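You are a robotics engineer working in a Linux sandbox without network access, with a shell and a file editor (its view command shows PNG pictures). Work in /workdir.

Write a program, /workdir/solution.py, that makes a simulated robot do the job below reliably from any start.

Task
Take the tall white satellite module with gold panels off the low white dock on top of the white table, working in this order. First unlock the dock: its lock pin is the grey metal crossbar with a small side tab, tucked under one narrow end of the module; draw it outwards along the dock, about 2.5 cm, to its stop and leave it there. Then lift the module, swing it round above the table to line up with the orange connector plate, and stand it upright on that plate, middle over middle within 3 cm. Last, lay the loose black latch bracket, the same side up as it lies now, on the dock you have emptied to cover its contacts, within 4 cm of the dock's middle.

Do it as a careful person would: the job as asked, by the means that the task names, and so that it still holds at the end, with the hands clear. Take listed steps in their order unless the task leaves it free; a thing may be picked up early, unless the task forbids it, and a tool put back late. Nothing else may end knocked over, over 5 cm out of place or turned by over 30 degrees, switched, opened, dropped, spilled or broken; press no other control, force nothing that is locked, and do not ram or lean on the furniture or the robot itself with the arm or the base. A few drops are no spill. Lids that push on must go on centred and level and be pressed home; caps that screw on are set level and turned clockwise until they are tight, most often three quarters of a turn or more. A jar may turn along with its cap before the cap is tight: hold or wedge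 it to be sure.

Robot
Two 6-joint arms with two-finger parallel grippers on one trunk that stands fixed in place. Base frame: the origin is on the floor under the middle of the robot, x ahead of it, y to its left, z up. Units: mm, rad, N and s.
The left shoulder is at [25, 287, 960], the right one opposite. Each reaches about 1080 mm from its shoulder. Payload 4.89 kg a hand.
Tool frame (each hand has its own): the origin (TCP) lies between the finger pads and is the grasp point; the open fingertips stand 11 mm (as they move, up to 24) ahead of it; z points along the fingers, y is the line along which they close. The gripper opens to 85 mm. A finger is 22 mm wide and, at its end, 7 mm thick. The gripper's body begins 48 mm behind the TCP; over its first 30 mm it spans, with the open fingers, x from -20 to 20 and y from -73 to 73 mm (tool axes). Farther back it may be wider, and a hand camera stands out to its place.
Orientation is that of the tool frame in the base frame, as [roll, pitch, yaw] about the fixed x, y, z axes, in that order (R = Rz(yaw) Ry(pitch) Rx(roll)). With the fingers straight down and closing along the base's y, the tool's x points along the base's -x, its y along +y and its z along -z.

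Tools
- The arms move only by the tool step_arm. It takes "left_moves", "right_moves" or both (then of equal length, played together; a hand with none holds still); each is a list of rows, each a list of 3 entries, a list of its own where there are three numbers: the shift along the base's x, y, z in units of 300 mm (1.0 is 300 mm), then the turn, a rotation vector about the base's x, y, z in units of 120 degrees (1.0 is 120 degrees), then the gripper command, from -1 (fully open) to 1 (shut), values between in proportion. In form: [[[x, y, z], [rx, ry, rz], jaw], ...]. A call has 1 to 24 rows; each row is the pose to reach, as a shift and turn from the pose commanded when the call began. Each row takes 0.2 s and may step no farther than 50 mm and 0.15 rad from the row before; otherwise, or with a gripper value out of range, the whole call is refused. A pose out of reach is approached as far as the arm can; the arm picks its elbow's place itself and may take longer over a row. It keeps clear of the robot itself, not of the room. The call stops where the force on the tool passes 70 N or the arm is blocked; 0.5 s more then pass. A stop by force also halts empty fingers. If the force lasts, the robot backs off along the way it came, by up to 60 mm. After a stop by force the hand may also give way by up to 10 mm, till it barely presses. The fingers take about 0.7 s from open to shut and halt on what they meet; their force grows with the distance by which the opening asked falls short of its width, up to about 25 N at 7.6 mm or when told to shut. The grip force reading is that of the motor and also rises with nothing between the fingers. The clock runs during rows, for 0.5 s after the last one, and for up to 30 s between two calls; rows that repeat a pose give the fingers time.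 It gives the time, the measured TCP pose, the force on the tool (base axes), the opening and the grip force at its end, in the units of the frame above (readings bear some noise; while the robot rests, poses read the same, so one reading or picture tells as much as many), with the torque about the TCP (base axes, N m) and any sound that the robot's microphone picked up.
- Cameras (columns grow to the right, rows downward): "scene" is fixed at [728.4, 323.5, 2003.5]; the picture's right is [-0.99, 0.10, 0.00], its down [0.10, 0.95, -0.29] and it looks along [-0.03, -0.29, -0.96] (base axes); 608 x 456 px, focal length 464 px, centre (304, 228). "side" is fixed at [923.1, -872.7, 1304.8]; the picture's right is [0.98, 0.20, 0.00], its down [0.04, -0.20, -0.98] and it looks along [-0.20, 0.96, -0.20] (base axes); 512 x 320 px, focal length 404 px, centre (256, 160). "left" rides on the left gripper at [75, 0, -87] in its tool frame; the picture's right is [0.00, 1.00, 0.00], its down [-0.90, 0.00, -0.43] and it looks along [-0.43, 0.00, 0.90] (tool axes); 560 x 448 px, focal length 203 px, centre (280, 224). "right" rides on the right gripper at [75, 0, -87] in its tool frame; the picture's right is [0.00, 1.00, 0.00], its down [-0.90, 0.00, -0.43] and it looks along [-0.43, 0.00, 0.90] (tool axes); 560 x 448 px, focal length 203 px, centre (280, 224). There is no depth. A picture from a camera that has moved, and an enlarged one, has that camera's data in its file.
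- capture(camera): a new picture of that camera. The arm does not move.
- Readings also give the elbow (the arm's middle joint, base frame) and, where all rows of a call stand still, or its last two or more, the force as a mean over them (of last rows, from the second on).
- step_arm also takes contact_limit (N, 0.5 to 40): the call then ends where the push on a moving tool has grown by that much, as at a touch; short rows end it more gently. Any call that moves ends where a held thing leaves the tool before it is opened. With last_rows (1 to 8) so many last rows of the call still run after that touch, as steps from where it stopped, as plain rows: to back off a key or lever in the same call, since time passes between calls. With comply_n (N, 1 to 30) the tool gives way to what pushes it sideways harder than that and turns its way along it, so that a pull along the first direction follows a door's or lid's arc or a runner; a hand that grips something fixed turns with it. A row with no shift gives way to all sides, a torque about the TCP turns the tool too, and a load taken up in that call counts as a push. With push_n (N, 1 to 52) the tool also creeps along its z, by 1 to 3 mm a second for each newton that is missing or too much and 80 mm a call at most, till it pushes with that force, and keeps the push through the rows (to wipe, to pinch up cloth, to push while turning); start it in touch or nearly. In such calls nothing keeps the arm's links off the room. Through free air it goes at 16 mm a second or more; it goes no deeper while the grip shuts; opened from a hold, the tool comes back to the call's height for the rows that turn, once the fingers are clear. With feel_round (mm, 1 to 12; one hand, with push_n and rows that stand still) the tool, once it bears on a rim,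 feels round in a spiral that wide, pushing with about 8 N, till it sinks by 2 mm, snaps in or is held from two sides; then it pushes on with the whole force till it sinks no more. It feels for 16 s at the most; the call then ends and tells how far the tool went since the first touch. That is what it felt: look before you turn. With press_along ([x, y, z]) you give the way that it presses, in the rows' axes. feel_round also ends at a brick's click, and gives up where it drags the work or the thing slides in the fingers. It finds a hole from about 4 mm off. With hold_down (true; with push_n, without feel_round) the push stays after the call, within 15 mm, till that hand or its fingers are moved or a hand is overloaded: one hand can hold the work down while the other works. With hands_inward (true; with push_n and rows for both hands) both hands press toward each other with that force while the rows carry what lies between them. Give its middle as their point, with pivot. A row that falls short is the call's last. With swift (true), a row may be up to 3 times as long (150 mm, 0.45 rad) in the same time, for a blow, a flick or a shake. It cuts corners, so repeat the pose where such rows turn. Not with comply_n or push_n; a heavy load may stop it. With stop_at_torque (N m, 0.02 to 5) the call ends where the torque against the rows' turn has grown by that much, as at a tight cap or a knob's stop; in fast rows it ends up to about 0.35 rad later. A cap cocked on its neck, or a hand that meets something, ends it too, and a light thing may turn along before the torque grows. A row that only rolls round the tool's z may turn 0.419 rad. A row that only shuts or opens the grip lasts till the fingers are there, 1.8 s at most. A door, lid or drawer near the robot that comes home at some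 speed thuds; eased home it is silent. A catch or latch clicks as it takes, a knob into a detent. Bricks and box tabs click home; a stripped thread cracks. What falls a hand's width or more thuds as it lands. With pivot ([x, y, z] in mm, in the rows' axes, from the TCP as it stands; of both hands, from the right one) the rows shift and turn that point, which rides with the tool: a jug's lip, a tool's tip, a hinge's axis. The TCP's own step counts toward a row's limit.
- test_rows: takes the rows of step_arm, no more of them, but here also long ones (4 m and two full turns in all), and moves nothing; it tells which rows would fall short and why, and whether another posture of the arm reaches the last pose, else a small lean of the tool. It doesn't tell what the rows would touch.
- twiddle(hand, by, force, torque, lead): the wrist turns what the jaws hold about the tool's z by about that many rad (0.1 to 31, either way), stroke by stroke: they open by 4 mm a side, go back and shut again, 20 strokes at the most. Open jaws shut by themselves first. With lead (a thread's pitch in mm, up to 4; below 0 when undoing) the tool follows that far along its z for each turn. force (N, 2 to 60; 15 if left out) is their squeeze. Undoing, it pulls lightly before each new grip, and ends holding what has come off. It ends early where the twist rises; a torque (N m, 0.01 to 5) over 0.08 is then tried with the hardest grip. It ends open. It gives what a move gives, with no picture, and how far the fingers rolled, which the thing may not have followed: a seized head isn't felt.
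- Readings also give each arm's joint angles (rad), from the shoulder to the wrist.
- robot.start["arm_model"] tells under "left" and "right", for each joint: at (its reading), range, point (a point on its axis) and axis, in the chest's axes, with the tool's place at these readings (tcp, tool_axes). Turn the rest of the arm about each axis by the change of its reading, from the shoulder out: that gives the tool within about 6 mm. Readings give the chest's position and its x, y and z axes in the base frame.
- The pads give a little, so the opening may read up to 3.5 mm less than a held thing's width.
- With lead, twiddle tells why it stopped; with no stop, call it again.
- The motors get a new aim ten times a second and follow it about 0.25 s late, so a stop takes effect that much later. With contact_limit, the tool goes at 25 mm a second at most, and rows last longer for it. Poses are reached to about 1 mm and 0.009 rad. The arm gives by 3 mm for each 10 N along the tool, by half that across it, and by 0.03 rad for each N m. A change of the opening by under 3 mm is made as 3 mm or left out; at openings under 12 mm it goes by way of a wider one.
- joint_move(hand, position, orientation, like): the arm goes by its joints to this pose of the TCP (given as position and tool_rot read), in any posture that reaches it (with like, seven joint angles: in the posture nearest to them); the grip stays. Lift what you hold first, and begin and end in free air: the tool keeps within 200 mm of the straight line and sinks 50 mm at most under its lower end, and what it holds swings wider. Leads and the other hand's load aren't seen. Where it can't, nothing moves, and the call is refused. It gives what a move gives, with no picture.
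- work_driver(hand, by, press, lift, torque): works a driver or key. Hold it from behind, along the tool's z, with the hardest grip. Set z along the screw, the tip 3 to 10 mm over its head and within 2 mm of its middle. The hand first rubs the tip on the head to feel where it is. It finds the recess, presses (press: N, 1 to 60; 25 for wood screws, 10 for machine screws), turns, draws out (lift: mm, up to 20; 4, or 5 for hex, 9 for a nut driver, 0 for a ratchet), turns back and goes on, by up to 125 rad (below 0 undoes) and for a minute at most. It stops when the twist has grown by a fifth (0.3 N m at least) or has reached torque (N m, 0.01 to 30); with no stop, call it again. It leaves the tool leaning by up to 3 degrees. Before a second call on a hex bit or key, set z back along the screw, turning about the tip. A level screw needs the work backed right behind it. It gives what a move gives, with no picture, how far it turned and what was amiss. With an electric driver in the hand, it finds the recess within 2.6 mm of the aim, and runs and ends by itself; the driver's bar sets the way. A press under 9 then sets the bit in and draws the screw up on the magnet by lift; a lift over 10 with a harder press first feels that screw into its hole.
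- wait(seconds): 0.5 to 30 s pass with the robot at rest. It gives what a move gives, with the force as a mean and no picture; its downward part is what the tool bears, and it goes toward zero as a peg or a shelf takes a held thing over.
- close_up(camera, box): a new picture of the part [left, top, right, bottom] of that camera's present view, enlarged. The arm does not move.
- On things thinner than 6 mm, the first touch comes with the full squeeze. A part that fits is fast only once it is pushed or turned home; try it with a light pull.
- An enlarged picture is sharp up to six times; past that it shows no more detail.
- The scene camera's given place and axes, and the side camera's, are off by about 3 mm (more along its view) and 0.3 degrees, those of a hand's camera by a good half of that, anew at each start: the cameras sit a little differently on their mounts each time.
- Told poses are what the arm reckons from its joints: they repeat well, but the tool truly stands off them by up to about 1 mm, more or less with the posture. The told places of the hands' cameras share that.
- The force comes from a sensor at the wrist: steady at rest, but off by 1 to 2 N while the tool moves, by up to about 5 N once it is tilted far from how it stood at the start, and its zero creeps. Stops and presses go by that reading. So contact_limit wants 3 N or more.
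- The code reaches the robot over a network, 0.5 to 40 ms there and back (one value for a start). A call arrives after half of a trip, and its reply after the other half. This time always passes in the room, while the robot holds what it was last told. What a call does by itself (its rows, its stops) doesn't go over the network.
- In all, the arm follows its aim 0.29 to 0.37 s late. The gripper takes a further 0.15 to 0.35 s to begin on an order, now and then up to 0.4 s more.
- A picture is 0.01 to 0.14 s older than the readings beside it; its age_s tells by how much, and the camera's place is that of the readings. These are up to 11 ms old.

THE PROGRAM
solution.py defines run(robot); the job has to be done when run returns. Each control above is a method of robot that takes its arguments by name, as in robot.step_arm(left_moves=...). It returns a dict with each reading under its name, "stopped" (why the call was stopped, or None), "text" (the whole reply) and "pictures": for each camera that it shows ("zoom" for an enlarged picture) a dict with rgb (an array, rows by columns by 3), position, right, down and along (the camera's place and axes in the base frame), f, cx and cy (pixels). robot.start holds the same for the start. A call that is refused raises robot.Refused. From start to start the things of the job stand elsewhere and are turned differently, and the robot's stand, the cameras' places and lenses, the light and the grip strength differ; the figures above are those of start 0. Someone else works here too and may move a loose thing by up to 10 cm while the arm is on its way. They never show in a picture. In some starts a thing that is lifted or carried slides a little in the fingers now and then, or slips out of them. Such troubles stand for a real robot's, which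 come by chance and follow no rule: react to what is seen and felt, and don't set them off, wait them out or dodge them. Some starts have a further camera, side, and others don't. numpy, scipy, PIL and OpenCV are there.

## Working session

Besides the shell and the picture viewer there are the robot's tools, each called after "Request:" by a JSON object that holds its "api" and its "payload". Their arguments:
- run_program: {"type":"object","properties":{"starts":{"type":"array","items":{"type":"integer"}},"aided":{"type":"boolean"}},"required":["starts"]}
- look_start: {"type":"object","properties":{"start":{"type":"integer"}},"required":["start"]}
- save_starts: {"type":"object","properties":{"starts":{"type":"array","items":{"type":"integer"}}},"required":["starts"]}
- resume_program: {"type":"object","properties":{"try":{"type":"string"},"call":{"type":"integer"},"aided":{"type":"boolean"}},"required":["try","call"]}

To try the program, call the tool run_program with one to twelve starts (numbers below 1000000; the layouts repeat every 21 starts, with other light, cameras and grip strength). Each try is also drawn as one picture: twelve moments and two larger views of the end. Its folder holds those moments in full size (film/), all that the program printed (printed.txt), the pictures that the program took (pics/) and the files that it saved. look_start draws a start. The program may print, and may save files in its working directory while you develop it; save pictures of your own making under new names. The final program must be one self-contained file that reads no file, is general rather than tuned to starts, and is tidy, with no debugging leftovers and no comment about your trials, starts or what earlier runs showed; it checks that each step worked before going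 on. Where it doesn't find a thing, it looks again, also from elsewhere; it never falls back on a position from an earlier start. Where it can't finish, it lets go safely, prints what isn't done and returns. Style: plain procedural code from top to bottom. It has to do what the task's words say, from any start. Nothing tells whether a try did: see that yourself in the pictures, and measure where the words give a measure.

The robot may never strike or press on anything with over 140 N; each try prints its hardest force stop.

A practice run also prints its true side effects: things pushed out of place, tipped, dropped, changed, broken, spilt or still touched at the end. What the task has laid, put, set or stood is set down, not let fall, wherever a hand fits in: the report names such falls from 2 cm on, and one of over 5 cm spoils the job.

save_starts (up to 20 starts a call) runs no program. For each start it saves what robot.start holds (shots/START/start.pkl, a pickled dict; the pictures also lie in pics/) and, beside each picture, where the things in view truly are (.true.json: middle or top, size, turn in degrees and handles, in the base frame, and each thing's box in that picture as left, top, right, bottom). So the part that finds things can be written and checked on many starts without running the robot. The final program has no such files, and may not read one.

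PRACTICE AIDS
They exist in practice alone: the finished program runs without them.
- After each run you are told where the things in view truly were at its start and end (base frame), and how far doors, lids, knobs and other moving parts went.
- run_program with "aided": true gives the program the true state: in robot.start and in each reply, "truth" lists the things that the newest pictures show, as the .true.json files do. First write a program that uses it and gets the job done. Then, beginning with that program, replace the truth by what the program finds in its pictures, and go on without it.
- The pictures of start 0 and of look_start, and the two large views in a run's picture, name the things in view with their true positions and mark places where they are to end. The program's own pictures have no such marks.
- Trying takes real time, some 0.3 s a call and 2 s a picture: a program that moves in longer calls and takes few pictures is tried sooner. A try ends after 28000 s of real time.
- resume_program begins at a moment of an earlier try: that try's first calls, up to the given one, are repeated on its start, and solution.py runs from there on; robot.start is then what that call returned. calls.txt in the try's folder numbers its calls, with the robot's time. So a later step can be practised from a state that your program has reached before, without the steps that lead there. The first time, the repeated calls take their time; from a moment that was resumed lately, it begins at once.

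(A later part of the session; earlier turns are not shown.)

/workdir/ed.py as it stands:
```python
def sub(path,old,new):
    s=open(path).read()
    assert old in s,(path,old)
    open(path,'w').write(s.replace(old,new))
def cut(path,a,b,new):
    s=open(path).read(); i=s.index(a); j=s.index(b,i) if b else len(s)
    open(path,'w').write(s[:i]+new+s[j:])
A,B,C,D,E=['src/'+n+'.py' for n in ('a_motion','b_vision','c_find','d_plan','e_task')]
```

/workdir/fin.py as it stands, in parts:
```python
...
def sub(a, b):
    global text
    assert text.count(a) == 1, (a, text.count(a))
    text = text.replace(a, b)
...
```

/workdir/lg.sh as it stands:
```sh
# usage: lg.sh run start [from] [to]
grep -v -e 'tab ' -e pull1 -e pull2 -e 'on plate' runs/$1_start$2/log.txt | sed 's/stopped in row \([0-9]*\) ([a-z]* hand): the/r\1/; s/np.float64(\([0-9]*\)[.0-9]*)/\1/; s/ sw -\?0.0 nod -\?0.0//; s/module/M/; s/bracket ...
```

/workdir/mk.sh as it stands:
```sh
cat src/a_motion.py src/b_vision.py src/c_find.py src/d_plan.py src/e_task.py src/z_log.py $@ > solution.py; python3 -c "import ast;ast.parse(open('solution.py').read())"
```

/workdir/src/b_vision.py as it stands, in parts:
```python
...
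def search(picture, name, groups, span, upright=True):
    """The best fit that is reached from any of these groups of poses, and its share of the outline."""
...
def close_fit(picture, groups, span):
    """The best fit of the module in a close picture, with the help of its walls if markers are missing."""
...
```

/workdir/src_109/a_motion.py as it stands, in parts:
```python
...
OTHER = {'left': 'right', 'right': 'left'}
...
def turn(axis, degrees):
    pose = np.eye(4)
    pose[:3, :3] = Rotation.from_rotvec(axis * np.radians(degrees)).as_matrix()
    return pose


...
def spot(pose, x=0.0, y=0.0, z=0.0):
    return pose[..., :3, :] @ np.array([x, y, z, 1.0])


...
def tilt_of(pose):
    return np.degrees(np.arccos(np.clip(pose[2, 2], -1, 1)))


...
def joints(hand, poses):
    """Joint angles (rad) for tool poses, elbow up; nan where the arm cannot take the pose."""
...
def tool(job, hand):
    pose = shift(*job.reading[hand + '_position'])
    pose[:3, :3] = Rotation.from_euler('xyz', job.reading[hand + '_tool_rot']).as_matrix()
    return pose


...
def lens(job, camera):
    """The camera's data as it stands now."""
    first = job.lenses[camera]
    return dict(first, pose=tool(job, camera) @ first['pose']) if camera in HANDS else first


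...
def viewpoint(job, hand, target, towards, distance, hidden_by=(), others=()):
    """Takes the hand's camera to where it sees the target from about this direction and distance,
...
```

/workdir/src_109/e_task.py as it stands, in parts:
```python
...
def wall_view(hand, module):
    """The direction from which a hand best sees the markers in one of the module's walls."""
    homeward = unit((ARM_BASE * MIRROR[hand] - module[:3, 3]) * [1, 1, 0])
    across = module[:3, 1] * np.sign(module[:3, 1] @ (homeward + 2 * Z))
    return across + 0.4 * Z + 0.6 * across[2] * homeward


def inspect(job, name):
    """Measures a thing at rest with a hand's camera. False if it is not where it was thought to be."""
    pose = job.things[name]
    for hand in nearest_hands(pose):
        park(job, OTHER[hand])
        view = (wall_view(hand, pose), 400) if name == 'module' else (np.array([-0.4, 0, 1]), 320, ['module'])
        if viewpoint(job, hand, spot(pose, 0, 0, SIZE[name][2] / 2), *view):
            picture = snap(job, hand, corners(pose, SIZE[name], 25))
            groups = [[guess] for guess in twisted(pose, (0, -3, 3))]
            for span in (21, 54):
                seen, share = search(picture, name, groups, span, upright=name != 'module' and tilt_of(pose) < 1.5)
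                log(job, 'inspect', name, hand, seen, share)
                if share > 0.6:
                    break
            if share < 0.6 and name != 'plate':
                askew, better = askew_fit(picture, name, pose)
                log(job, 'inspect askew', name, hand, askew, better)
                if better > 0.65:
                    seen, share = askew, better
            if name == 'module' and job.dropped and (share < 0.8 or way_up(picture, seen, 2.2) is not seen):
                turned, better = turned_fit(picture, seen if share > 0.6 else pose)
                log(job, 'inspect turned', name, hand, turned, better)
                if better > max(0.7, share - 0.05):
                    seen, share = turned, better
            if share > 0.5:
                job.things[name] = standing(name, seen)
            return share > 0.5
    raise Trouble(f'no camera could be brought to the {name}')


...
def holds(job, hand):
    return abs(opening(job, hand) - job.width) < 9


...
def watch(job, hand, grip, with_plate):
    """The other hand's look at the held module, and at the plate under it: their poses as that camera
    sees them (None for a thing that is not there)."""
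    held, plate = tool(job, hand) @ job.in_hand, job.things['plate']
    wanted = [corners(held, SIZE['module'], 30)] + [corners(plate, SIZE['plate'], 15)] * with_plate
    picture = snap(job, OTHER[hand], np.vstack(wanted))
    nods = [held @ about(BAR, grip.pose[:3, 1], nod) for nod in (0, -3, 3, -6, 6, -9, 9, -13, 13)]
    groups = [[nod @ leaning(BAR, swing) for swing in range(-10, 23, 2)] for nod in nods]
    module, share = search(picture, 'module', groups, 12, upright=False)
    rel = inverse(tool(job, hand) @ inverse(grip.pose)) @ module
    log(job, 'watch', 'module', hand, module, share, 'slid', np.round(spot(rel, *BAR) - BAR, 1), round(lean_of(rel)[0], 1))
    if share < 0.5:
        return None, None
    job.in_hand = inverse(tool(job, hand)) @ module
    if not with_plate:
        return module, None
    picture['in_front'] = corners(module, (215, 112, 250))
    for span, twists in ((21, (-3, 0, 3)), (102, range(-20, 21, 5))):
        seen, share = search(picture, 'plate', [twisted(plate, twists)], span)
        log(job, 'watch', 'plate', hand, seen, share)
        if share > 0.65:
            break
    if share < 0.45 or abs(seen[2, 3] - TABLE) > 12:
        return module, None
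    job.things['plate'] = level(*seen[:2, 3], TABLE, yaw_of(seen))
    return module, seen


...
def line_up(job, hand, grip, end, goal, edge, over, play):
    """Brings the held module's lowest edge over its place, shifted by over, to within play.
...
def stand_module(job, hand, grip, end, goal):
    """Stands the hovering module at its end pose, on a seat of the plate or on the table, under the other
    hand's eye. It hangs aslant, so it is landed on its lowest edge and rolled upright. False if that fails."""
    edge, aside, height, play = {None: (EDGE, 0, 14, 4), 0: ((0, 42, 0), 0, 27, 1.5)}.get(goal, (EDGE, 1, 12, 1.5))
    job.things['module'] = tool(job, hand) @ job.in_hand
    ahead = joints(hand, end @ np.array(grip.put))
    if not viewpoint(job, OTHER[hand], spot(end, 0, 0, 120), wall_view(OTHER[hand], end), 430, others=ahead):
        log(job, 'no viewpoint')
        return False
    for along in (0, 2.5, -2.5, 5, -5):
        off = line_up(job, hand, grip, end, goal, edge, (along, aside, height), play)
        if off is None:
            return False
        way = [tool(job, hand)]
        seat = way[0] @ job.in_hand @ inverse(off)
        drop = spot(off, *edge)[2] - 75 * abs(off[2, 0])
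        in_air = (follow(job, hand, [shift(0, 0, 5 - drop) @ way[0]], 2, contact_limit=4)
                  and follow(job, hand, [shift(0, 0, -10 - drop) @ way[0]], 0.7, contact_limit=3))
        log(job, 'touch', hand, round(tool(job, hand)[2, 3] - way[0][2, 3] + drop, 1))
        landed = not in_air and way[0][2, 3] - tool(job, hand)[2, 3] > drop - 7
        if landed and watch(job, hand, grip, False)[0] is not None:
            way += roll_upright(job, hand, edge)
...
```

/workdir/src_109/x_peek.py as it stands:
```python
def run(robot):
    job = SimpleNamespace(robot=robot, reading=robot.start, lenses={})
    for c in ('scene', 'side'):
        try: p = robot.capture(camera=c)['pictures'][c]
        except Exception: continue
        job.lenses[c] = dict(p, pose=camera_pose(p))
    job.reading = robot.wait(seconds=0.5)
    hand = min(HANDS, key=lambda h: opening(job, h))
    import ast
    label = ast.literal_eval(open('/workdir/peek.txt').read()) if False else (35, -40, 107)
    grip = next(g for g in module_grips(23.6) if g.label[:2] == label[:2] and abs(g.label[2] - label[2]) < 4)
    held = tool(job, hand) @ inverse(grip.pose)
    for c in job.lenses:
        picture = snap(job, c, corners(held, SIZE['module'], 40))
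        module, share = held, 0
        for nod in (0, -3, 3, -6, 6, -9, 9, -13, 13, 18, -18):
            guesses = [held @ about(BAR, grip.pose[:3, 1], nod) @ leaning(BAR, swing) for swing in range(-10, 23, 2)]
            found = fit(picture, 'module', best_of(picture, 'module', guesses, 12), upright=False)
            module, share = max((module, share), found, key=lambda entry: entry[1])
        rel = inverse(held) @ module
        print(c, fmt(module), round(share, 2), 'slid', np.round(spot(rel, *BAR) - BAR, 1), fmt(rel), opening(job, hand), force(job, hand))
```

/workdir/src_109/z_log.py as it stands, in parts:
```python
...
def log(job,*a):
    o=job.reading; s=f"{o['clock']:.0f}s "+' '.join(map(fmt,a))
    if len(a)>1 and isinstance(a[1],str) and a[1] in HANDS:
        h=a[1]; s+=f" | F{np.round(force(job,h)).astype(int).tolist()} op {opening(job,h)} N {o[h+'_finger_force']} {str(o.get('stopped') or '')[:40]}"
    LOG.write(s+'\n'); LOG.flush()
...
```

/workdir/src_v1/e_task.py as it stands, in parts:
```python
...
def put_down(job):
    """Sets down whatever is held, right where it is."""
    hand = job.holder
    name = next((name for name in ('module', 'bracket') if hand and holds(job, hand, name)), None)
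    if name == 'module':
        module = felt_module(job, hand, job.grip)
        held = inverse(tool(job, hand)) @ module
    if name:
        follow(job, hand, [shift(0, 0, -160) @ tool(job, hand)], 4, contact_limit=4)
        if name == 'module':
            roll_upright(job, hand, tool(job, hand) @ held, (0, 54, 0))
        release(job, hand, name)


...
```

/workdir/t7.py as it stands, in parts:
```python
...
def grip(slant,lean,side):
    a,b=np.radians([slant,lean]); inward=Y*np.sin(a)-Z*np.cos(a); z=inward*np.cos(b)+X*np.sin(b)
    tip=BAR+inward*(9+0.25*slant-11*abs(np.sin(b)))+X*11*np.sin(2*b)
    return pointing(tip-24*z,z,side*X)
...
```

```bash
cd /workdir; cat > /tmp/e.py <<'E'
import sys; sys.path.insert(0,'/workdir')
from ed import *
sub(B,"        if better > 0.65:\n            return helped, max(share, 0.65)","        if better > max(share, 0.65):\n            return helped, max(share, 0.65)")
sub(E,"module, share = search(picture, 'module', groups, 12, upright=False)","module, share = close_fit(picture, groups, 12)")
sub(E,"""                seen, share = search(picture, name, groups, span, upright=name != 'module' and tilt_of(pose) < 1.5)
""","""                if name == 'module':
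                    seen, share = close_fit(picture, groups, span)
                else:
                    seen, share = search(picture, name, groups, span, upright=tilt_of(pose) < 1.5)
""")
sub(E,"""    if not viewpoint(job, OTHER[hand], spot(end, 0, 0, 120), wall_view(OTHER[hand], end), 430, others=ahead):
        log(job, 'no viewpoint')
        return False
    for along in (0, 2.5, -2.5, 5, -5):
        off = line_up(job, hand, grip, end, goal, edge, (along, aside, height), play)
        if off is None:
            return False
""","""    for attempt, (along, bearing) in enumerate([(0, 0), (0, 25), (2.5, -25), (-2.5, 0), (5, 25), (-5, -25)]):
        view = turn(Z, bearing)[:3, :3] @ wall_view(OTHER[hand], end)
        if not viewpoint(job, OTHER[hand], spot(end, 0, 0, 120), view, 430, others=ahead) and not attempt:
            log(job, 'no viewpoint')
            return False
        off = line_up(job, hand, grip, end, goal, edge, (along, aside, height), play)
        if off is None and (attempt or not holds(job, hand)):
            return False
        if off is None:
            continue
""")
sub(E,"""    hand's eye. It hangs aslant, so it is landed on its lowest edge and rolled upright. False if that fails.\"\"\"""","""    hand's eye. It hangs aslant, so it is landed on its lowest edge and rolled upright. Each new attempt
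    is watched from another side. False if all fail.\"\"\"""")
E
python3 /tmp/e.py; sh mk.sh; python3 fin.py /tmp/f.py; sed -n '/^def stand_module/,/^def right_module/p' src/e_task.py; cat src/x_seat.py; sh lg.sh 110 560 | cut -c1-150 | sed -n 5,60p
```

```text
unused def run
1542 lines; longest 120
def stand_module(job, hand, grip, end, goal):
    """Stands the hovering module at its end pose, on a seat of the plate or on the table, under the other
    hand's eye. It hangs aslant, so it is landed on its lowest edge and rolled upright. Each new attempt
    is watched from another side. False if all fail."""
    edge, aside, height, play = {None: (EDGE, 0, 14, 4), 0: ((0, 42, 0), 0, 27, 1.5)}.get(goal, (EDGE, 1, 12, 1.5))
    job.things['module'] = tool(job, hand) @ job.in_hand
    ahead = joints(hand, end @ np.array(grip.put))
    for attempt, (along, bearing) in enumerate([(0, 0), (0, 25), (2.5, -25), (-2.5, 0), (5, 25), (-5, -25)]):
        view = turn(Z, bearing)[:3, :3] @ wall_view(OTHER[hand], end)
        if not viewpoint(job, OTHER[hand], spot(end, 0, 0, 120), view, 430, others=ahead) and not attempt:
            log(job, 'no viewpoint')
            return False
        off = line_up(job, hand, grip, end, goal, edge, (along, aside, height), play)
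        if off is None and (attempt or not holds(job, hand)):
            return False
        if off is None:
            continue
        way = [tool(job, hand)]
        seat = way[0] @ job.in_hand @ inverse(off)
        drop = spot(off, *edge)[2] - 75 * abs(off[2, 0])
        in_air = (follow(job, hand, [shift(0, 0, 5 - drop) @ way[0]], 2, contact_limit=4)
                  and follow(job, hand, [shift(0, 0, -10 - drop) @ way[0]], 0.7, contact_limit=3))
        log(job, 'touch', hand, round(tool(job, hand)[2, 3] - way[0][2, 3] + drop, 1))
        landed = not in_air and way[0][2, 3] - tool(job, hand)[2, 3] > drop - 7
        if landed and watch(job, hand, grip, False)[0] is not None:
            way += roll_upright(job, hand, edge)
            module = watch(job, hand, grip, False)[0]
            off = None if module is None else inverse(seat) @ module
            log(job, 'stood', hand, off)
            if off is not None and tilt_of(off) < 4 and abs(off[2, 3]) < 7 and abs(off[1, 3]) < (8 if goal else 20):
                job.things['module'] = end
                return True
        if not holds(job, hand) or not carry(job, hand, way[::-1], 6):
            return False
    return False


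def right_module(job):


def run(robot):
    job = SimpleNamespace(robot=robot, reading=robot.start, lenses={}, jaw=dict.fromkeys(HANDS, 0.0))
    job.reading = robot.wait(seconds=0.5)
    hand = min(HANDS, key=lambda h: opening(job, h))
    def truth():
        T = {t['name']: t for t in robot.capture(camera='scene')['truth']}
        m, p = T['satellite module'], T['spare connector plate']
        axis = turn(Z, m['yaw'])[:3, 1]
        return axis, (np.array(m['centre']) - p['centre']) @ axis, m['centre'][2], m['tilt'], m['yaw'] - p['yaw'], p['centre']
    axis = truth()[0]
    for k in range(12):
        set_jaw(job, hand, 34)
        robot.wait(seconds=1)
        t = truth()
        print(k, np.round(t[1], 1), t[2:])
        if t[3] > 2: break
        set_jaw(job, hand, 0)
        here = tool(job, hand)
        follow(job, hand, [shift(0, 0, 6) @ here, shift(*(SIGN * 1.2 * axis + 6 * Z)) @ here, shift(*SIGN * 1.2 * axis) @ here], 2)
34s inspect M R [889.7 -540.8 971.8 yaw -107.3 sw 0.5 nod -0.2] 1.00
37s sighting plate scene [855.7 -3.1 920.0 yaw 136.9] 0.99
37s plan (194, [('r', (30, -20, 20, 12)), ('l', (25, 40, 0, 12))]) None [796.5 -197.8 920.0 yaw -57.2]
77s narrow R | F[2, -2, 1] op 28.8 N 1.0 
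81s deep R 1.70 | F[0, -2, 3] op 28.5 N 1.0 r16 forc
82s bar shut R 0.10 | F[2, -2, 5] op 26.1 N 20.1 
100s watch M R [786.5 -201.5 969.2 yaw -57.0 sw 15.3 nod 0.5] 0.90 slid [-0.5  2.8  0.1] 3.10
100s miss R [  2.6  12.4 -20.3] -0.20 | F[0, 0, -14] op 25.5 N 20.1 
103s watch M R [799.1 -196.9 949.7 yaw -57.0 sw 15.4 nod 0.5] 0.84 slid [-0.2  3.5  0.1] 3.10
103s miss R [-0.4 -0.7 -0.8] -0.20 | F[0, 0, -13] op 25.5 N 19.7 
108s touch R 3.10 | F[0, 1, -12] op 25.5 N 19.9 r6 force
108s watch M R [800.1 -197.4 938.2 yaw -57.1 sw 15.3 nod 0.5] 0.82 slid [0.  3.5 0.3] 3.10
114s rolled R | F[1, 0, -9] op 26.1 N 19.9 
115s watch M R [796.2 -201.0 923.5 yaw -56.7 sw 0.8 nod -0.5] 0.91 slid [-0.1  3.8 -0.1] 3.80
115s stood R [2.5 -2.0 3.5 yaw 0.4 sw 0.8 nod -0.5] | F[1, 1, -11] op 26.1 N 20.3 r5 force
115s release R [807.9 -193.8 915.6 yaw -57.1 sw -15.0 nod -0.5] | F[1, 1, -11] op 26.1 N 20.3 r5 force
128s inspect M R [791.4 -199.1 920.2 yaw -56.2 sw 0.3 nod 0.0] 1.00
133s sighting plate scene [855.7 -2.9 920.0 yaw 137.0] 0.99
133s plan (69, [('l', (25, 40, 0, 12))]) 1 [855.7 -2.9 964.5 yaw -48.0]
172s narrow L | F[1, 1, 0] op 27.6 N 0.5 
176s deep L -0.60 | F[1, 1, 0] op 27.6 N 1.0 r13 force
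177s bar shut L -0.90 | F[1, 3, 2] op 24.3 N 20.0 
191s watch M L [845.3 -11.3 1009.8 yaw -47.8 sw 15.2 nod 0.8] 0.98 slid [ 2.3 -0.5 -5.5] 3.10
191s watch plate L [851.1 -1.1 917.0 yaw 137.2 sw -0.2 nod 0.1] 1.00
191s miss L [ -3.5  14.  -21.1] 0.00 | F[0, 1, -14] op 25.2 N 20.0 
192s watch M L [852.4 -0.0 988.7 yaw -47.8 sw 15.6 nod 0.7] 0.98 slid [ 1.7  0.4 -5.6] 3.50
192s watch plate L [850.6 -1.3 917.3 yaw 137.0 sw -0.1 nod 0.1] 1.00
192s miss L [0.  0.8 0.4] -0.10 | F[-1, 1, -14] op 25.2 N 20.3 
199s touch L -2.50 | F[-1, 0, -11] op 25.2 N 20.3 r5 force 
199s watch M L [852.4 0.0 974.7 yaw -48.3 sw 15.4 nod 0.4] 1.00 slid [ 1.8 -0.1 -5.6] 3.40
203s rolled L | F[0, 3, -4] op 25.2 N 19.5 
204s watch M L [849.4 -1.8 961.5 yaw -47.5 sw 0.5 nod 0.1] 1.00 slid [ 2.1  0.1 -5.3] 3.50
204s stood L [-0.5 -1.2 -0.3 yaw 0.4 sw 0.5 nod 0.1] | F[-1, 2, -5] op 25.2 N 20.0 r4 force 
204s release L [862.8 7.4 958.8 yaw -47.9 sw -15.0 nod -0.9] | F[-1, 2, -5] op 25.2 N 20.0 r4 force 
215s inspect M R [849.4 -1.8 961.2 yaw -47.8 sw 2.0 nod 1.4] 0.98
218s inspect B R [678.9 -432.7 919.5 yaw 136.6 sw -0.1 nod 0.0] 0.92
218s B on dock [-40.8 -233.0 0.0 yaw -116.2]
218s plan (7, [('r', (0.0, 0))]) 10 [889.4 -540.5 993.0 yaw 72.8]
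229s last look R [-0.3 -1.9 1.3 yaw 0.1 sw 0.1 nod -0.3] 0.87 | F[0, 0, -1] op 85.2 N 0.1 
234s waist shut R | F[1, 0, 0] op 68.4 N 19.3 
254s laid R [-0.1  0.3  0.1] | F[0, 1, 1] op 68.4 N 19.7 r11 forc
259s inspect B R [889.1 -539.6 995.9 yaw 72.6 sw -0.3 nod -0.1] 0.70
259s B on dock [-0.8 -0.5 73.0 yaw 179.7]
263s inspect M R [849.5 0.5 964.6 yaw -47.7 sw 1.6 nod 1.5] 1.00
```

```bash
cd /workdir; cat > /tmp/e.py <<'E'
import sys; sys.path.insert(0,'/workdir')
from ed import *
sub(E,"""    job.things['module'] = tool(job, hand) @ job.in_hand
    ahead = joints(hand, end @ np.array(grip.put))
    for attempt, (along, bearing) in enumerate([(0, 0), (0, 25), (2.5, -25), (-2.5, 0), (5, 25), (-5, -25)]):
""","""    ahead = joints(hand, end @ np.array(grip.put))
    for attempt, (along, bearing) in enumerate([(0, 0), (0, 25), (2.5, -25), (-2.5, 0), (5, 25), (-5, -25)]):
        job.things['module'] = tool(job, hand) @ job.in_hand
""")
E
python3 /tmp/e.py; cat > src/x_retry.py <<'E'


_line_up, CALLS = line_up, []
def line_up(job, hand, *a):
    off = _line_up(job, hand, *a)
    CALLS.append(1)
    log(job, 'camera', lens(job, OTHER[hand])['pose'][:3, 3].round())
    return None if len(CALLS) == 1 else off
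E
sh mk.sh src/x_retry.py
```

```text
(no output)
```

Request:
{"api": "run_program", "payload": {"starts": [554,464,536], "aided": true}}

```text
start 554: the program ran to its end; ended at 186 s after 85 calls; force stops 0; side effects: none; picture: runs/111_start554/film.png
truly, at the start (base frame, mm): corner dock lock pin middle [932.0, 183.0, 985.0], slid to 26.0 (shut 0.0, open 26.0); satellite module middle [915.0, 247.0, 1100.0], turned -62.0 degrees; spare connector plate middle [585.0, 409.0, 942.0], turned -67.0 degrees; small latch bracket middle [732.0, 95.0, 930.0], turned 163.0 degrees; corner dock middle [915.0, 247.0, 956.0], turned -62.0 degrees
truly, at the end (base frame, mm): corner dock lock pin middle [944.0, 160.0, 985.0], slid to -0.0 (shut 0.0, open 26.0); satellite module middle [596.0, 413.0, 1072.0], turned -68.0 degrees; spare connector plate middle [585.0, 409.0, 942.0], turned -67.0 degrees; small latch bracket middle [915.0, 247.0, 1005.0], turned 118.0 degrees; corner dock middle [915.0, 247.0, 956.0], turned -62.0 degrees
truly, parts that move: corner dock lock pin slides from 0 (shut) to 26 (open) mm: 26 at the start, -0 to 26 on the way, -0 at the end; corner dock contact block slides from 0 (shut) to 3 (open) mm: -0 at the start, -0 to -0 on the way, -0 at the end

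start 464: the program ran to its end; ended at 307 s after 132 calls; force stops 0; side effects: none; picture: runs/111_start464/film.png
truly, at the start (base frame, mm): corner dock lock pin middle [860.0, -246.0, 985.0], slid to 26.0 (shut 0.0, open 26.0); satellite module middle [892.0, -189.0, 1100.0], turned -107.0 degrees; spare connector plate middle [779.0, 361.0, 942.0], turned -50.0 degrees; small latch bracket middle [634.0, -242.0, 930.0], turned -177.0 degrees; corner dock middle [892.0, -189.0, 956.0], turned -107.0 degrees
truly, at the end (base frame, mm): corner dock lock pin middle [852.0, -271.0, 985.0], slid to -0.0 (shut 0.0, open 26.0); satellite module middle [787.0, 364.0, 1072.0], turned -50.0 degrees; spare connector plate middle [779.0, 360.0, 942.0], turned -51.0 degrees; small latch bracket middle [892.0, -189.0, 1005.0], turned 73.0 degrees; corner dock middle [892.0, -189.0, 956.0], turned -107.0 degrees
truly, parts that move: corner dock lock pin slides from 0 (shut) to 26 (open) mm: 26 at the start, -0 to 26 on the way, -0 at the end; corner dock contact block slides from 0 (shut) to 3 (open) mm: -0 at the start, -0 to 1.7 on the way, -0 at the end

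start 536: the program ran to its end; ended at 180 s after 91 calls; force stops 0; side effects: none; picture: runs/111_start536/film.png
truly, at the start (base frame, mm): corner dock lock pin middle [733.0, 18.0, 985.0], slid to 26.0 (shut 0.0, open 26.0); satellite module middle [797.0, 35.0, 1100.0], turned -152.0 degrees; spare connector plate middle [903.0, 341.0, 942.0], turned -127.0 degrees; small latch bracket middle [559.0, 158.0, 930.0], turned 162.0 degrees; corner dock middle [797.0, 35.0, 956.0], turned -152.0 degrees; connector plate middle [597.0, -230.0, 942.0], turned -92.0 degrees
truly, at the end (base frame, mm): corner dock lock pin middle [710.0, 6.0, 985.0], slid to -0.0 (shut 0.0, open 26.0); satellite module middle [912.0, 335.0, 1072.0], turned -128.0 degrees; spare connector plate middle [903.0, 341.0, 942.0], turned -127.0 degrees; small latch bracket middle [795.0, 36.0, 1005.0], turned 27.0 degrees; corner dock middle [797.0, 35.0, 956.0], turned -152.0 degrees
truly, parts that move: corner dock lock pin slides from 0 (shut) to 26 (open) mm: 26 at the start, -0 to 26 on the way, -0 at the end; corner dock contact block slides from 0 (shut) to 3 (open) mm: -0 at the start, -0 to -0 on the way, -0 at the end
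```

```bash
cd /workdir; for s in 554 464 536; do echo == $s; sh lg.sh 111 $s | grep -E "watch M|camera|touch|stood|back|miss" | cut -c1-125 | tail -16; done
```

```text
== 554
86s watch M L [577.3 410.7 990.5 yaw -65.5 sw 17.2 nod 2.2] 0.77 slid [-0.5  4.  -7.5] 5.20
86s miss L [ 6.1 19.6  2.1] -1.20 | F[-2, 2, -13] op 25.9 N 19.8 
90s watch M L [595.5 413.2 992.8 yaw -67.0 sw 17.5 nod 2.1] 0.77 slid [-0.9  3.7 -7.6] 5.30
90s miss L [-0.1  2.3 -0.5] 0.30 | F[-2, 2, -13] op 25.9 N 19.1 
94s watch M L [598.0 414.3 991.8 yaw -67.0 sw 17.6 nod 2.1] 0.75 slid [-0.9  4.3 -7.6] 5.40
94s miss L [-0.  -0.4  0.6] 0.30 | F[-2, 2, -13] op 25.9 N 19.6 
94s camera [ 265.  189. 1227.]
98s watch M L [599.1 413.9 991.4 yaw -65.7 sw 17.1 nod 2.5] 0.77 slid [ 0.8  3.5 -7.9] 4.90
98s miss L [ 0.4 -3.   1.8] -0.80 | F[-2, 2, -13] op 25.9 N 19.7 
102s watch M L [596.0 412.0 993.7 yaw -65.7 sw 17.3 nod 2.5] 0.75 slid [ 0.9  3.5 -7.9] 5.10
102s miss L [-0.2  0.6 -0.2] -0.90 | F[-2, 2, -13] op 25.9 N 20.1 
102s camera [ 332.  111. 1226.]
111s touch L -1.00 | F[-2, 2, -13] op 25.9 N 19.9 r12 force
111s watch M L [597.8 412.5 965.5 yaw -65.9 sw 16.7 nod 2.4] 0.73 slid [ 1.4  2.6 -7.8] 4.60
119s watch M L [595.5 415.3 950.1 yaw -67.7 sw 0.8 nod 0.1] 1.00 slid [-2.5  7.6 -7.8] 5.40
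119s stood L [-1.9 2.1 -0.7 yaw -1.1 sw 0.8 nod 0.1] | F[-3, 3, -6] op 25.9 N 19.7 r4 force 
== 464
106s stood R [0.1 1.5 0.6 yaw 0.2 sw 0.0 nod -0.3] | F[-1, 0, -9] op 24.8 N 36.2 r5 force
166s watch M L [778.0 362.0 981.9 yaw -49.2 sw 3.3 nod 0.1] 0.77 slid [ 0.7 -2.  -4.3] 1.70
166s miss L [ 5.2 11.6 -8.5] -1.20 | F[0, 0, -13] op 24.8 N 41.0 
170s watch M L [789.6 366.2 974.0 yaw -50.2 sw 3.3 nod 0.2] 0.77 slid [ 0.8 -2.9 -4. ] 1.40
170s miss L [ 0.3  0.3 -0.4] -0.20 | F[1, 0, -13] op 24.8 N 40.5 
170s camera [ 479.  110. 1226.]
174s touch L 19.50 | F[0, 0, -12] op 24.8 N 41.0 r7 force 
179s watch M L [791.3 366.1 974.1 yaw -51.0 sw 4.2 nod -0.3] 0.98 slid [-0.8  1.6 -4.3] 2.60
179s miss L [-1.2 -4.7  4. ] 0.90 | F[0, -1, -13] op 24.8 N 41.0 
180s watch M L [787.4 363.0 978.2 yaw -50.2 sw 4.2 nod -0.4] 0.98 slid [-0.8  1.5 -4.2] 2.70
180s miss L [-0.5  0.4 -0.3] 0.10 | F[0, 0, -13] op 24.8 N 40.2 
180s camera [ 616.    5. 1227.]
188s touch L -2.50 | F[1, 0, -11] op 24.8 N 41.2 r4 force 
188s watch M L [787.4 363.3 948.7 yaw -50.3 sw 3.9 nod -0.3] 0.96 slid [-0.6  0.9 -4.1] 2.50
192s watch M L [786.9 362.7 945.7 yaw -50.2 sw 0.4 nod -0.1] 1.00 slid [-0.8  1.2 -4.1] 2.60
192s stood L [0.3 -0.9 -1.7 yaw -0.1 sw 0.4 nod -0.1] | F[1, 0, -10] op 24.8 N 41.1 r5 force 
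== 536
87s touch L 16.60 | F[2, -1, -15] op 24.9 N 34.5 r9 force 
90s watch M L [911.8 332.6 977.2 yaw -127.3 sw 2.0 nod 0.5] 0.90 slid [-0.3  2.9  0.4] -1.50
90s miss L [ 2.6  0.  -0.6] -0.20 | F[1, -1, -15] op 24.9 N 34.9 
91s watch M L [910.0 330.8 976.4 yaw -127.3 sw 2.0 nod 0.5] 0.90 slid [-0.1  3.1  0.4] -1.70
91s miss L [0.2 0.5 0. ] -0.20 | F[3, -1, -15] op 24.9 N 34.4 
91s camera [ 528.  213. 1226.]
94s touch L 16.50 | F[2, -1, -12] op 24.9 N 34.8 r9 force 
97s watch M L [906.4 330.9 975.2 yaw -127.3 sw 2.7 nod -0.1] 0.89 slid [-0.3  3.1  0.2] -1.60
97s miss L [-6.3  2.9  1.7] -0.20 | F[2, -2, -15] op 24.9 N 34.9 
100s watch M L [912.9 334.4 976.4 yaw -127.3 sw 2.7 nod -0.1] 0.90 slid [-1.1  3.5  0.1] -1.60
100s miss L [0.1 0.1 0.1] -0.20 | F[1, -2, -15] op 24.9 N 34.6 
100s camera [ 542.  182. 1226.]
106s touch L -0.20 | F[2, -1, -14] op 24.9 N 34.9 r13 force
106s watch M L [913.6 334.6 949.3 yaw -127.3 sw 2.6 nod 0.2] 0.93 slid [-0.9  3.3 -0. ] -1.40
110s watch M L [913.9 334.9 947.9 yaw -127.6 sw -0.1 nod 0.2] 0.90 slid [-1.1  3.3  0. ] -1.60
110s stood L [-3.4 0.5 0.6 yaw -0.1 sw -0.1 nod 0.2] | F[2, -2, -11] op 24.9 N 35.2 r6 force 
```

```bash
cd /workdir; cp -r src src_112; python3 fin.py solution.py; cp solution.py final_112.py; grep -c "log(" solution.py
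```

```text
unused def run
1542 lines; longest 120
2
```

Request:
{"api": "run_program", "payload": {"starts": [564,565,566,567,568,569,570,571,572,573,574,575]}}

```text
start 564: the program ran to its end; ended at 186 s after 78 calls; force stops 0; side effects: none; picture: runs/112_start564/film.png
truly, at the start (base frame, mm): corner dock lock pin middle [789.0, 107.0, 985.0], slid to 26.0 (shut 0.0, open 26.0); satellite module middle [822.0, 165.0, 1100.0], turned -107.0 degrees; spare connector plate middle [695.0, 575.0, 942.0], turned -154.0 degrees; small latch bracket middle [554.0, 111.0, 930.0], turned 5.0 degrees; corner dock middle [822.0, 165.0, 956.0], turned -107.0 degrees
truly, at the end (base frame, mm): corner dock lock pin middle [781.0, 83.0, 985.0], slid to -0.0 (shut 0.0, open 26.0); satellite module middle [698.0, 566.0, 1072.0], turned -154.0 degrees; spare connector plate middle [695.0, 575.0, 942.0], turned -154.0 degrees; small latch bracket middle [820.0, 164.0, 1005.0], turned 73.0 degrees; corner dock middle [822.0, 165.0, 956.0], turned -107.0 degrees
truly, parts that move: corner dock lock pin slides from 0 (shut) to 26 (open) mm: 26 at the start, -0 to 26 on the way, -0 at the end; corner dock contact block slides from 0 (shut) to 3 (open) mm: -0 at the start, -0 to -0 on the way, -0 at the end

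start 565: the program ran to its end; ended at 173 s after 79 calls; force stops 0; side effects: none; picture: runs/112_start565/film.png
truly, at the start (base frame, mm): corner dock lock pin middle [859.0, 36.0, 985.0], slid to 26.0 (shut 0.0, open 26.0); satellite module middle [892.0, 94.0, 1100.0], turned -107.0 degrees; spare connector plate middle [757.0, 552.0, 942.0], turned -157.0 degrees; small latch bracket middle [783.0, 227.0, 930.0], turned 93.0 degrees; corner dock middle [892.0, 94.0, 956.0], turned -107.0 degrees
truly, at the end (base frame, mm): corner dock lock pin middle [852.0, 12.0, 985.0], slid to -0.0 (shut 0.0, open 26.0); satellite module middle [759.0, 542.0, 1072.0], turned -158.0 degrees; spare connector plate middle [757.0, 552.0, 942.0], turned -157.0 degrees; small latch bracket middle [890.0, 93.0, 1005.0], turned 73.0 degrees; corner dock middle [892.0, 94.0, 956.0], turned -107.0 degrees
truly, parts that move: corner dock lock pin slides from 0 (shut) to 26 (open) mm: 26 at the start, -0 to 26 on the way, -0 at the end; corner dock contact block slides from 0 (shut) to 3 (open) mm: -0 at the start, -0 to 1.5 on the way, -0 at the end

start 566: the program ran to its end; ended at 368 s after 98 calls; force stops 0; side effects: module tipped; module on the floor; module was dropped, not set down; picture: runs/112_start566/film.png
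truly, at the start (base frame, mm): corner dock lock pin middle [860.0, -246.0, 985.0], slid to 26.0 (shut 0.0, open 26.0); satellite module middle [892.0, -189.0, 1100.0], turned -107.0 degrees; spare connector plate middle [901.0, 403.0, 942.0], turned 103.0 degrees; small latch bracket middle [740.0, -174.0, 930.0], turned 110.0 degrees; corner dock middle [892.0, -189.0, 956.0], turned -107.0 degrees
truly, at the end (base frame, mm): corner dock lock pin middle [852.0, -271.0, 985.0], slid to -0.0 (shut 0.0, open 26.0); satellite module middle [386.0, 7.0, 80.0], turned -117.0 degrees; spare connector plate middle [901.0, 403.0, 942.0], turned 103.0 degrees; small latch bracket middle [753.0, -195.0, 930.0], turned 79.0 degrees; corner dock middle [892.0, -189.0, 956.0], turned -107.0 degrees
truly, parts that move: corner dock lock pin slides from 0 (shut) to 26 (open) mm: 26 at the start, -0 to 26 on the way, -0 at the end
Stopped: the module was not found. Not done: stand the module on the plate; lay the bracket on the dock; check that the module still stands on the plate

start 567: the program ran to its end; ended at 239 s after 107 calls; force stops 0; side effects: none; picture: runs/112_start567/film.png
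truly, at the start (base frame, mm): corner dock lock pin middle [930.0, -175.0, 985.0], slid to 26.0 (shut 0.0, open 26.0); satellite module middle [963.0, -118.0, 1100.0], turned -107.0 degrees; spare connector plate middle [848.0, 316.0, 942.0], turned -91.0 degrees; small latch bracket middle [738.0, -164.0, 930.0], turned 56.0 degrees; corner dock middle [963.0, -118.0, 956.0], turned -107.0 degrees
truly, at the end (base frame, mm): corner dock lock pin middle [922.0, -200.0, 985.0], slid to -0.0 (shut 0.0, open 26.0); satellite module middle [860.0, 316.0, 1072.0], turned -91.0 degrees; spare connector plate middle [848.0, 316.0, 942.0], turned -91.0 degrees; small latch bracket middle [960.0, -116.0, 1005.0], turned 63.0 degrees; corner dock middle [963.0, -118.0, 956.0], turned -107.0 degrees
truly, parts that move: corner dock lock pin slides from 0 (shut) to 26 (open) mm: 26 at the start, -0 to 26 on the way, -0 at the end; corner dock contact block slides from 0 (shut) to 3 (open) mm: -0 at the start, -0 to 1.4 on the way, -0 at the end

start 568: the program ran to its end; ended at 193 s after 86 calls; force stops 0; side effects: none; picture: runs/112_start568/film.png
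truly, at the start (base frame, mm): corner dock lock pin middle [859.0, 37.0, 985.0], slid to 26.0 (shut 0.0, open 26.0); satellite module middle [892.0, 94.0, 1100.0], turned -107.0 degrees; spare connector plate middle [812.0, 670.0, 942.0], turned -78.0 degrees; small latch bracket middle [699.0, 144.0, 930.0], turned -107.0 degrees; corner dock middle [892.0, 94.0, 956.0], turned -107.0 degrees
truly, at the end (base frame, mm): corner dock lock pin middle [852.0, 12.0, 985.0], slid to -0.0 (shut 0.0, open 26.0); satellite module middle [822.0, 673.0, 1072.0], turned -79.0 degrees; spare connector plate middle [812.0, 670.0, 942.0], turned -78.0 degrees; small latch bracket middle [892.0, 90.0, 1005.0], turned -117.0 degrees; corner dock middle [892.0, 94.0, 956.0], turned -107.0 degrees
truly, parts that move: corner dock lock pin slides from 0 (shut) to 26 (open) mm: 26 at the start, -0 to 26 on the way, -0 at the end; corner dock contact block slides from 0 (shut) to 3 (open) mm: -0 at the start, -0 to -0 on the way, -0 at the end

start 569: the program ran to its end; ended at 245 s after 106 calls; force stops 0; side effects: none; picture: runs/112_start569/film.png
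truly, at the start (base frame, mm): corner dock lock pin middle [859.0, -246.0, 985.0], slid to 26.0 (shut 0.0, open 26.0); satellite module middle [892.0, -189.0, 1100.0], turned -107.0 degrees; spare connector plate middle [779.0, 361.0, 942.0], turned -50.0 degrees; small latch bracket middle [634.0, -242.0, 930.0], turned -178.0 degrees; corner dock middle [892.0, -189.0, 956.0], turned -107.0 degrees
truly, at the end (base frame, mm): corner dock lock pin middle [852.0, -271.0, 985.0], slid to -0.0 (shut 0.0, open 26.0); satellite module middle [789.0, 367.0, 1072.0], turned -50.0 degrees; spare connector plate middle [779.0, 361.0, 942.0], turned -50.0 degrees; small latch bracket middle [892.0, -186.0, 1005.0], turned 73.0 degrees; corner dock middle [892.0, -189.0, 956.0], turned -107.0 degrees
truly, parts that move: corner dock lock pin slides from 0 (shut) to 26 (open) mm: 26 at the start, -0 to 26 on the way, -0 at the end; corner dock contact block slides from 0 (shut) to 3 (open) mm: -0 at the start, -0 to 1.6 on the way, -0 at the end

start 570: the program ran to its end; ended at 243 s after 106 calls; force stops 0; side effects: none; picture: runs/112_start570/film.png
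truly, at the start (base frame, mm): corner dock lock pin middle [1001.0, -246.0, 985.0], slid to 26.0 (shut 0.0, open 26.0); satellite module middle [1034.0, -189.0, 1100.0], turned -107.0 degrees; spare connector plate middle [967.0, 184.0, 942.0], turned -72.0 degrees; small latch bracket middle [832.0, -214.0, 930.0], turned -153.0 degrees; corner dock middle [1034.0, -189.0, 956.0], turned -107.0 degrees
truly, at the end (base frame, mm): corner dock lock pin middle [993.0, -271.0, 985.0], slid to -0.0 (shut 0.0, open 26.0); satellite module middle [980.0, 186.0, 1072.0], turned -72.0 degrees; spare connector plate middle [967.0, 184.0, 942.0], turned -72.0 degrees; small latch bracket middle [1032.0, -188.0, 1005.0], turned -107.0 degrees; corner dock middle [1034.0, -189.0, 956.0], turned -107.0 degrees
truly, parts that move: corner dock lock pin slides from 0 (shut) to 26 (open) mm: 26 at the start, -0 to 26 on the way, -0 at the end; corner dock contact block slides from 0 (shut) to 3 (open) mm: -0 at the start, -0 to 1.2 on the way, -0 at the end

start 571: the program ran to its end; ended at 255 s after 107 calls; force stops 0; side effects: none; picture: runs/112_start571/film.png
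truly, at the start (base frame, mm): corner dock lock pin middle [859.0, -246.0, 985.0], slid to 26.0 (shut 0.0, open 26.0); satellite module middle [892.0, -189.0, 1100.0], turned -107.0 degrees; spare connector plate middle [764.0, 268.0, 942.0], turned -32.0 degrees; small latch bracket middle [747.0, -30.0, 930.0], turned -180.0 degrees; corner dock middle [892.0, -189.0, 956.0], turned -107.0 degrees
truly, at the end (base frame, mm): corner dock lock pin middle [852.0, -271.0, 985.0], slid to -0.0 (shut 0.0, open 26.0); satellite module middle [771.0, 276.0, 1072.0], turned -32.0 degrees; spare connector plate middle [764.0, 268.0, 942.0], turned -32.0 degrees; small latch bracket middle [894.0, -192.0, 1005.0], turned 72.0 degrees; corner dock middle [892.0, -189.0, 956.0], turned -107.0 degrees
truly, parts that move: corner dock lock pin slides from 0 (shut) to 26 (open) mm: 26 at the start, -0 to 26 on the way, -0 at the end; corner dock contact block slides from 0 (shut) to 3 (open) mm: -0 at the start, -0 to 1.5 on the way, -0 at the end

start 572: the program ran to its end; ended at 204 s after 98 calls; force stops 0; side effects: none; picture: runs/112_start572/film.png
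truly, at the start (base frame, mm): corner dock lock pin middle [832.0, 383.0, 985.0], slid to 26.0 (shut 0.0, open 26.0); satellite module middle [815.0, 447.0, 1100.0], turned -62.0 degrees; spare connector plate middle [474.0, 581.0, 942.0], turned -52.0 degrees; small latch bracket middle [717.0, 267.0, 930.0], turned 67.0 degrees; corner dock middle [815.0, 447.0, 956.0], turned -62.0 degrees
truly, at the end (base frame, mm): corner dock lock pin middle [844.0, 360.0, 985.0], slid to -0.0 (shut 0.0, open 26.0); satellite module middle [484.0, 587.0, 1072.0], turned -52.0 degrees; spare connector plate middle [474.0, 581.0, 942.0], turned -52.0 degrees; small latch bracket middle [815.0, 448.0, 1005.0], turned 118.0 degrees; corner dock middle [815.0, 447.0, 956.0], turned -62.0 degrees
truly, parts that move: corner dock lock pin slides from 0 (shut) to 26 (open) mm: 26 at the start, -0 to 26 on the way, -0 at the end; corner dock contact block slides from 0 (shut) to 3 (open) mm: -0 at the start, -0 to 1.5 on the way, -0 at the end

start 573: the program ran to its end; ended at 187 s after 81 calls; force stops 0; side effects: none; picture: runs/112_start573/film.png
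truly, at the start (base frame, mm): corner dock lock pin middle [859.0, -246.0, 985.0], slid to 26.0 (shut 0.0, open 26.0); satellite module middle [892.0, -189.0, 1100.0], turned -107.0 degrees; spare connector plate middle [700.0, 91.0, 942.0], turned -30.0 degrees; small latch bracket middle [692.0, -188.0, 930.0], turned -34.0 degrees; corner dock middle [892.0, -189.0, 956.0], turned -107.0 degrees
truly, at the end (base frame, mm): corner dock lock pin middle [852.0, -271.0, 985.0], slid to -0.0 (shut 0.0, open 26.0); satellite module middle [703.0, 100.0, 1072.0], turned -30.0 degrees; spare connector plate middle [700.0, 90.0, 942.0], turned -30.0 degrees; small latch bracket middle [888.0, -188.0, 1005.0], turned 73.0 degrees; corner dock middle [892.0, -189.0, 956.0], turned -107.0 degrees
truly, parts that move: corner dock lock pin slides from 0 (shut) to 26 (open) mm: 26 at the start, -0 to 26 on the way, -0 at the end; corner dock contact block slides from 0 (shut) to 3 (open) mm: -0 at the start, -0 to -0 on the way, -0 at the end

start 574: the program ran to its end; ended at 153 s after 74 calls; force stops 0; side effects: none; picture: runs/112_start574/film.png
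truly, at the start (base frame, mm): corner dock lock pin middle [789.0, -529.0, 985.0], slid to 26.0 (shut 0.0, open 26.0); satellite module middle [822.0, -472.0, 1100.0], turned -107.0 degrees; spare connector plate middle [813.0, 3.0, 942.0], turned -110.0 degrees; small latch bracket middle [632.0, -398.0, 930.0], turned -21.0 degrees; corner dock middle [822.0, -472.0, 956.0], turned -107.0 degrees
truly, at the end (base frame, mm): corner dock lock pin middle [781.0, -554.0, 985.0], slid to -0.0 (shut 0.0, open 26.0); satellite module middle [825.0, -2.0, 1072.0], turned -110.0 degrees; spare connector plate middle [813.0, 3.0, 942.0], turned -110.0 degrees; small latch bracket middle [822.0, -475.0, 1005.0], turned 73.0 degrees; corner dock middle [822.0, -472.0, 956.0], turned -107.0 degrees
truly, parts that move: corner dock lock pin slides from 0 (shut) to 26 (open) mm: 26 at the start, -0 to 26 on the way, -0 at the end; corner dock contact block slides from 0 (shut) to 3 (open) mm: -0 at the start, -0 to -0 on the way, -0 at the end

start 575: the program ran to its end; ended at 179 s after 78 calls; force stops 0; side effects: none; picture: runs/112_start575/film.png
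truly, at the start (base frame, mm): corner dock lock pin middle [932.0, 183.0, 985.0], slid to 26.0 (shut 0.0, open 26.0); satellite module middle [915.0, 247.0, 1100.0], turned -62.0 degrees; spare connector plate middle [585.0, 409.0, 942.0], turned -67.0 degrees; small latch bracket middle [732.0, 95.0, 930.0], turned 163.0 degrees; corner dock middle [915.0, 247.0, 956.0], turned -62.0 degrees
truly, at the end (base frame, mm): corner dock lock pin middle [944.0, 160.0, 985.0], slid to -0.0 (shut 0.0, open 26.0); satellite module middle [596.0, 414.0, 1072.0], turned -68.0 degrees; spare connector plate middle [585.0, 409.0, 942.0], turned -67.0 degrees; small latch bracket middle [912.0, 246.0, 1005.0], turned 118.0 degrees; corner dock middle [915.0, 247.0, 956.0], turned -62.0 degrees
truly, parts that move: corner dock lock pin slides from 0 (shut) to 26 (open) mm: 26 at the start, -0 to 26 on the way, -0 at the end; corner dock contact block slides from 0 (shut) to 3 (open) mm: -0 at the start, -0 to -0 on the way, -0 at the end
```

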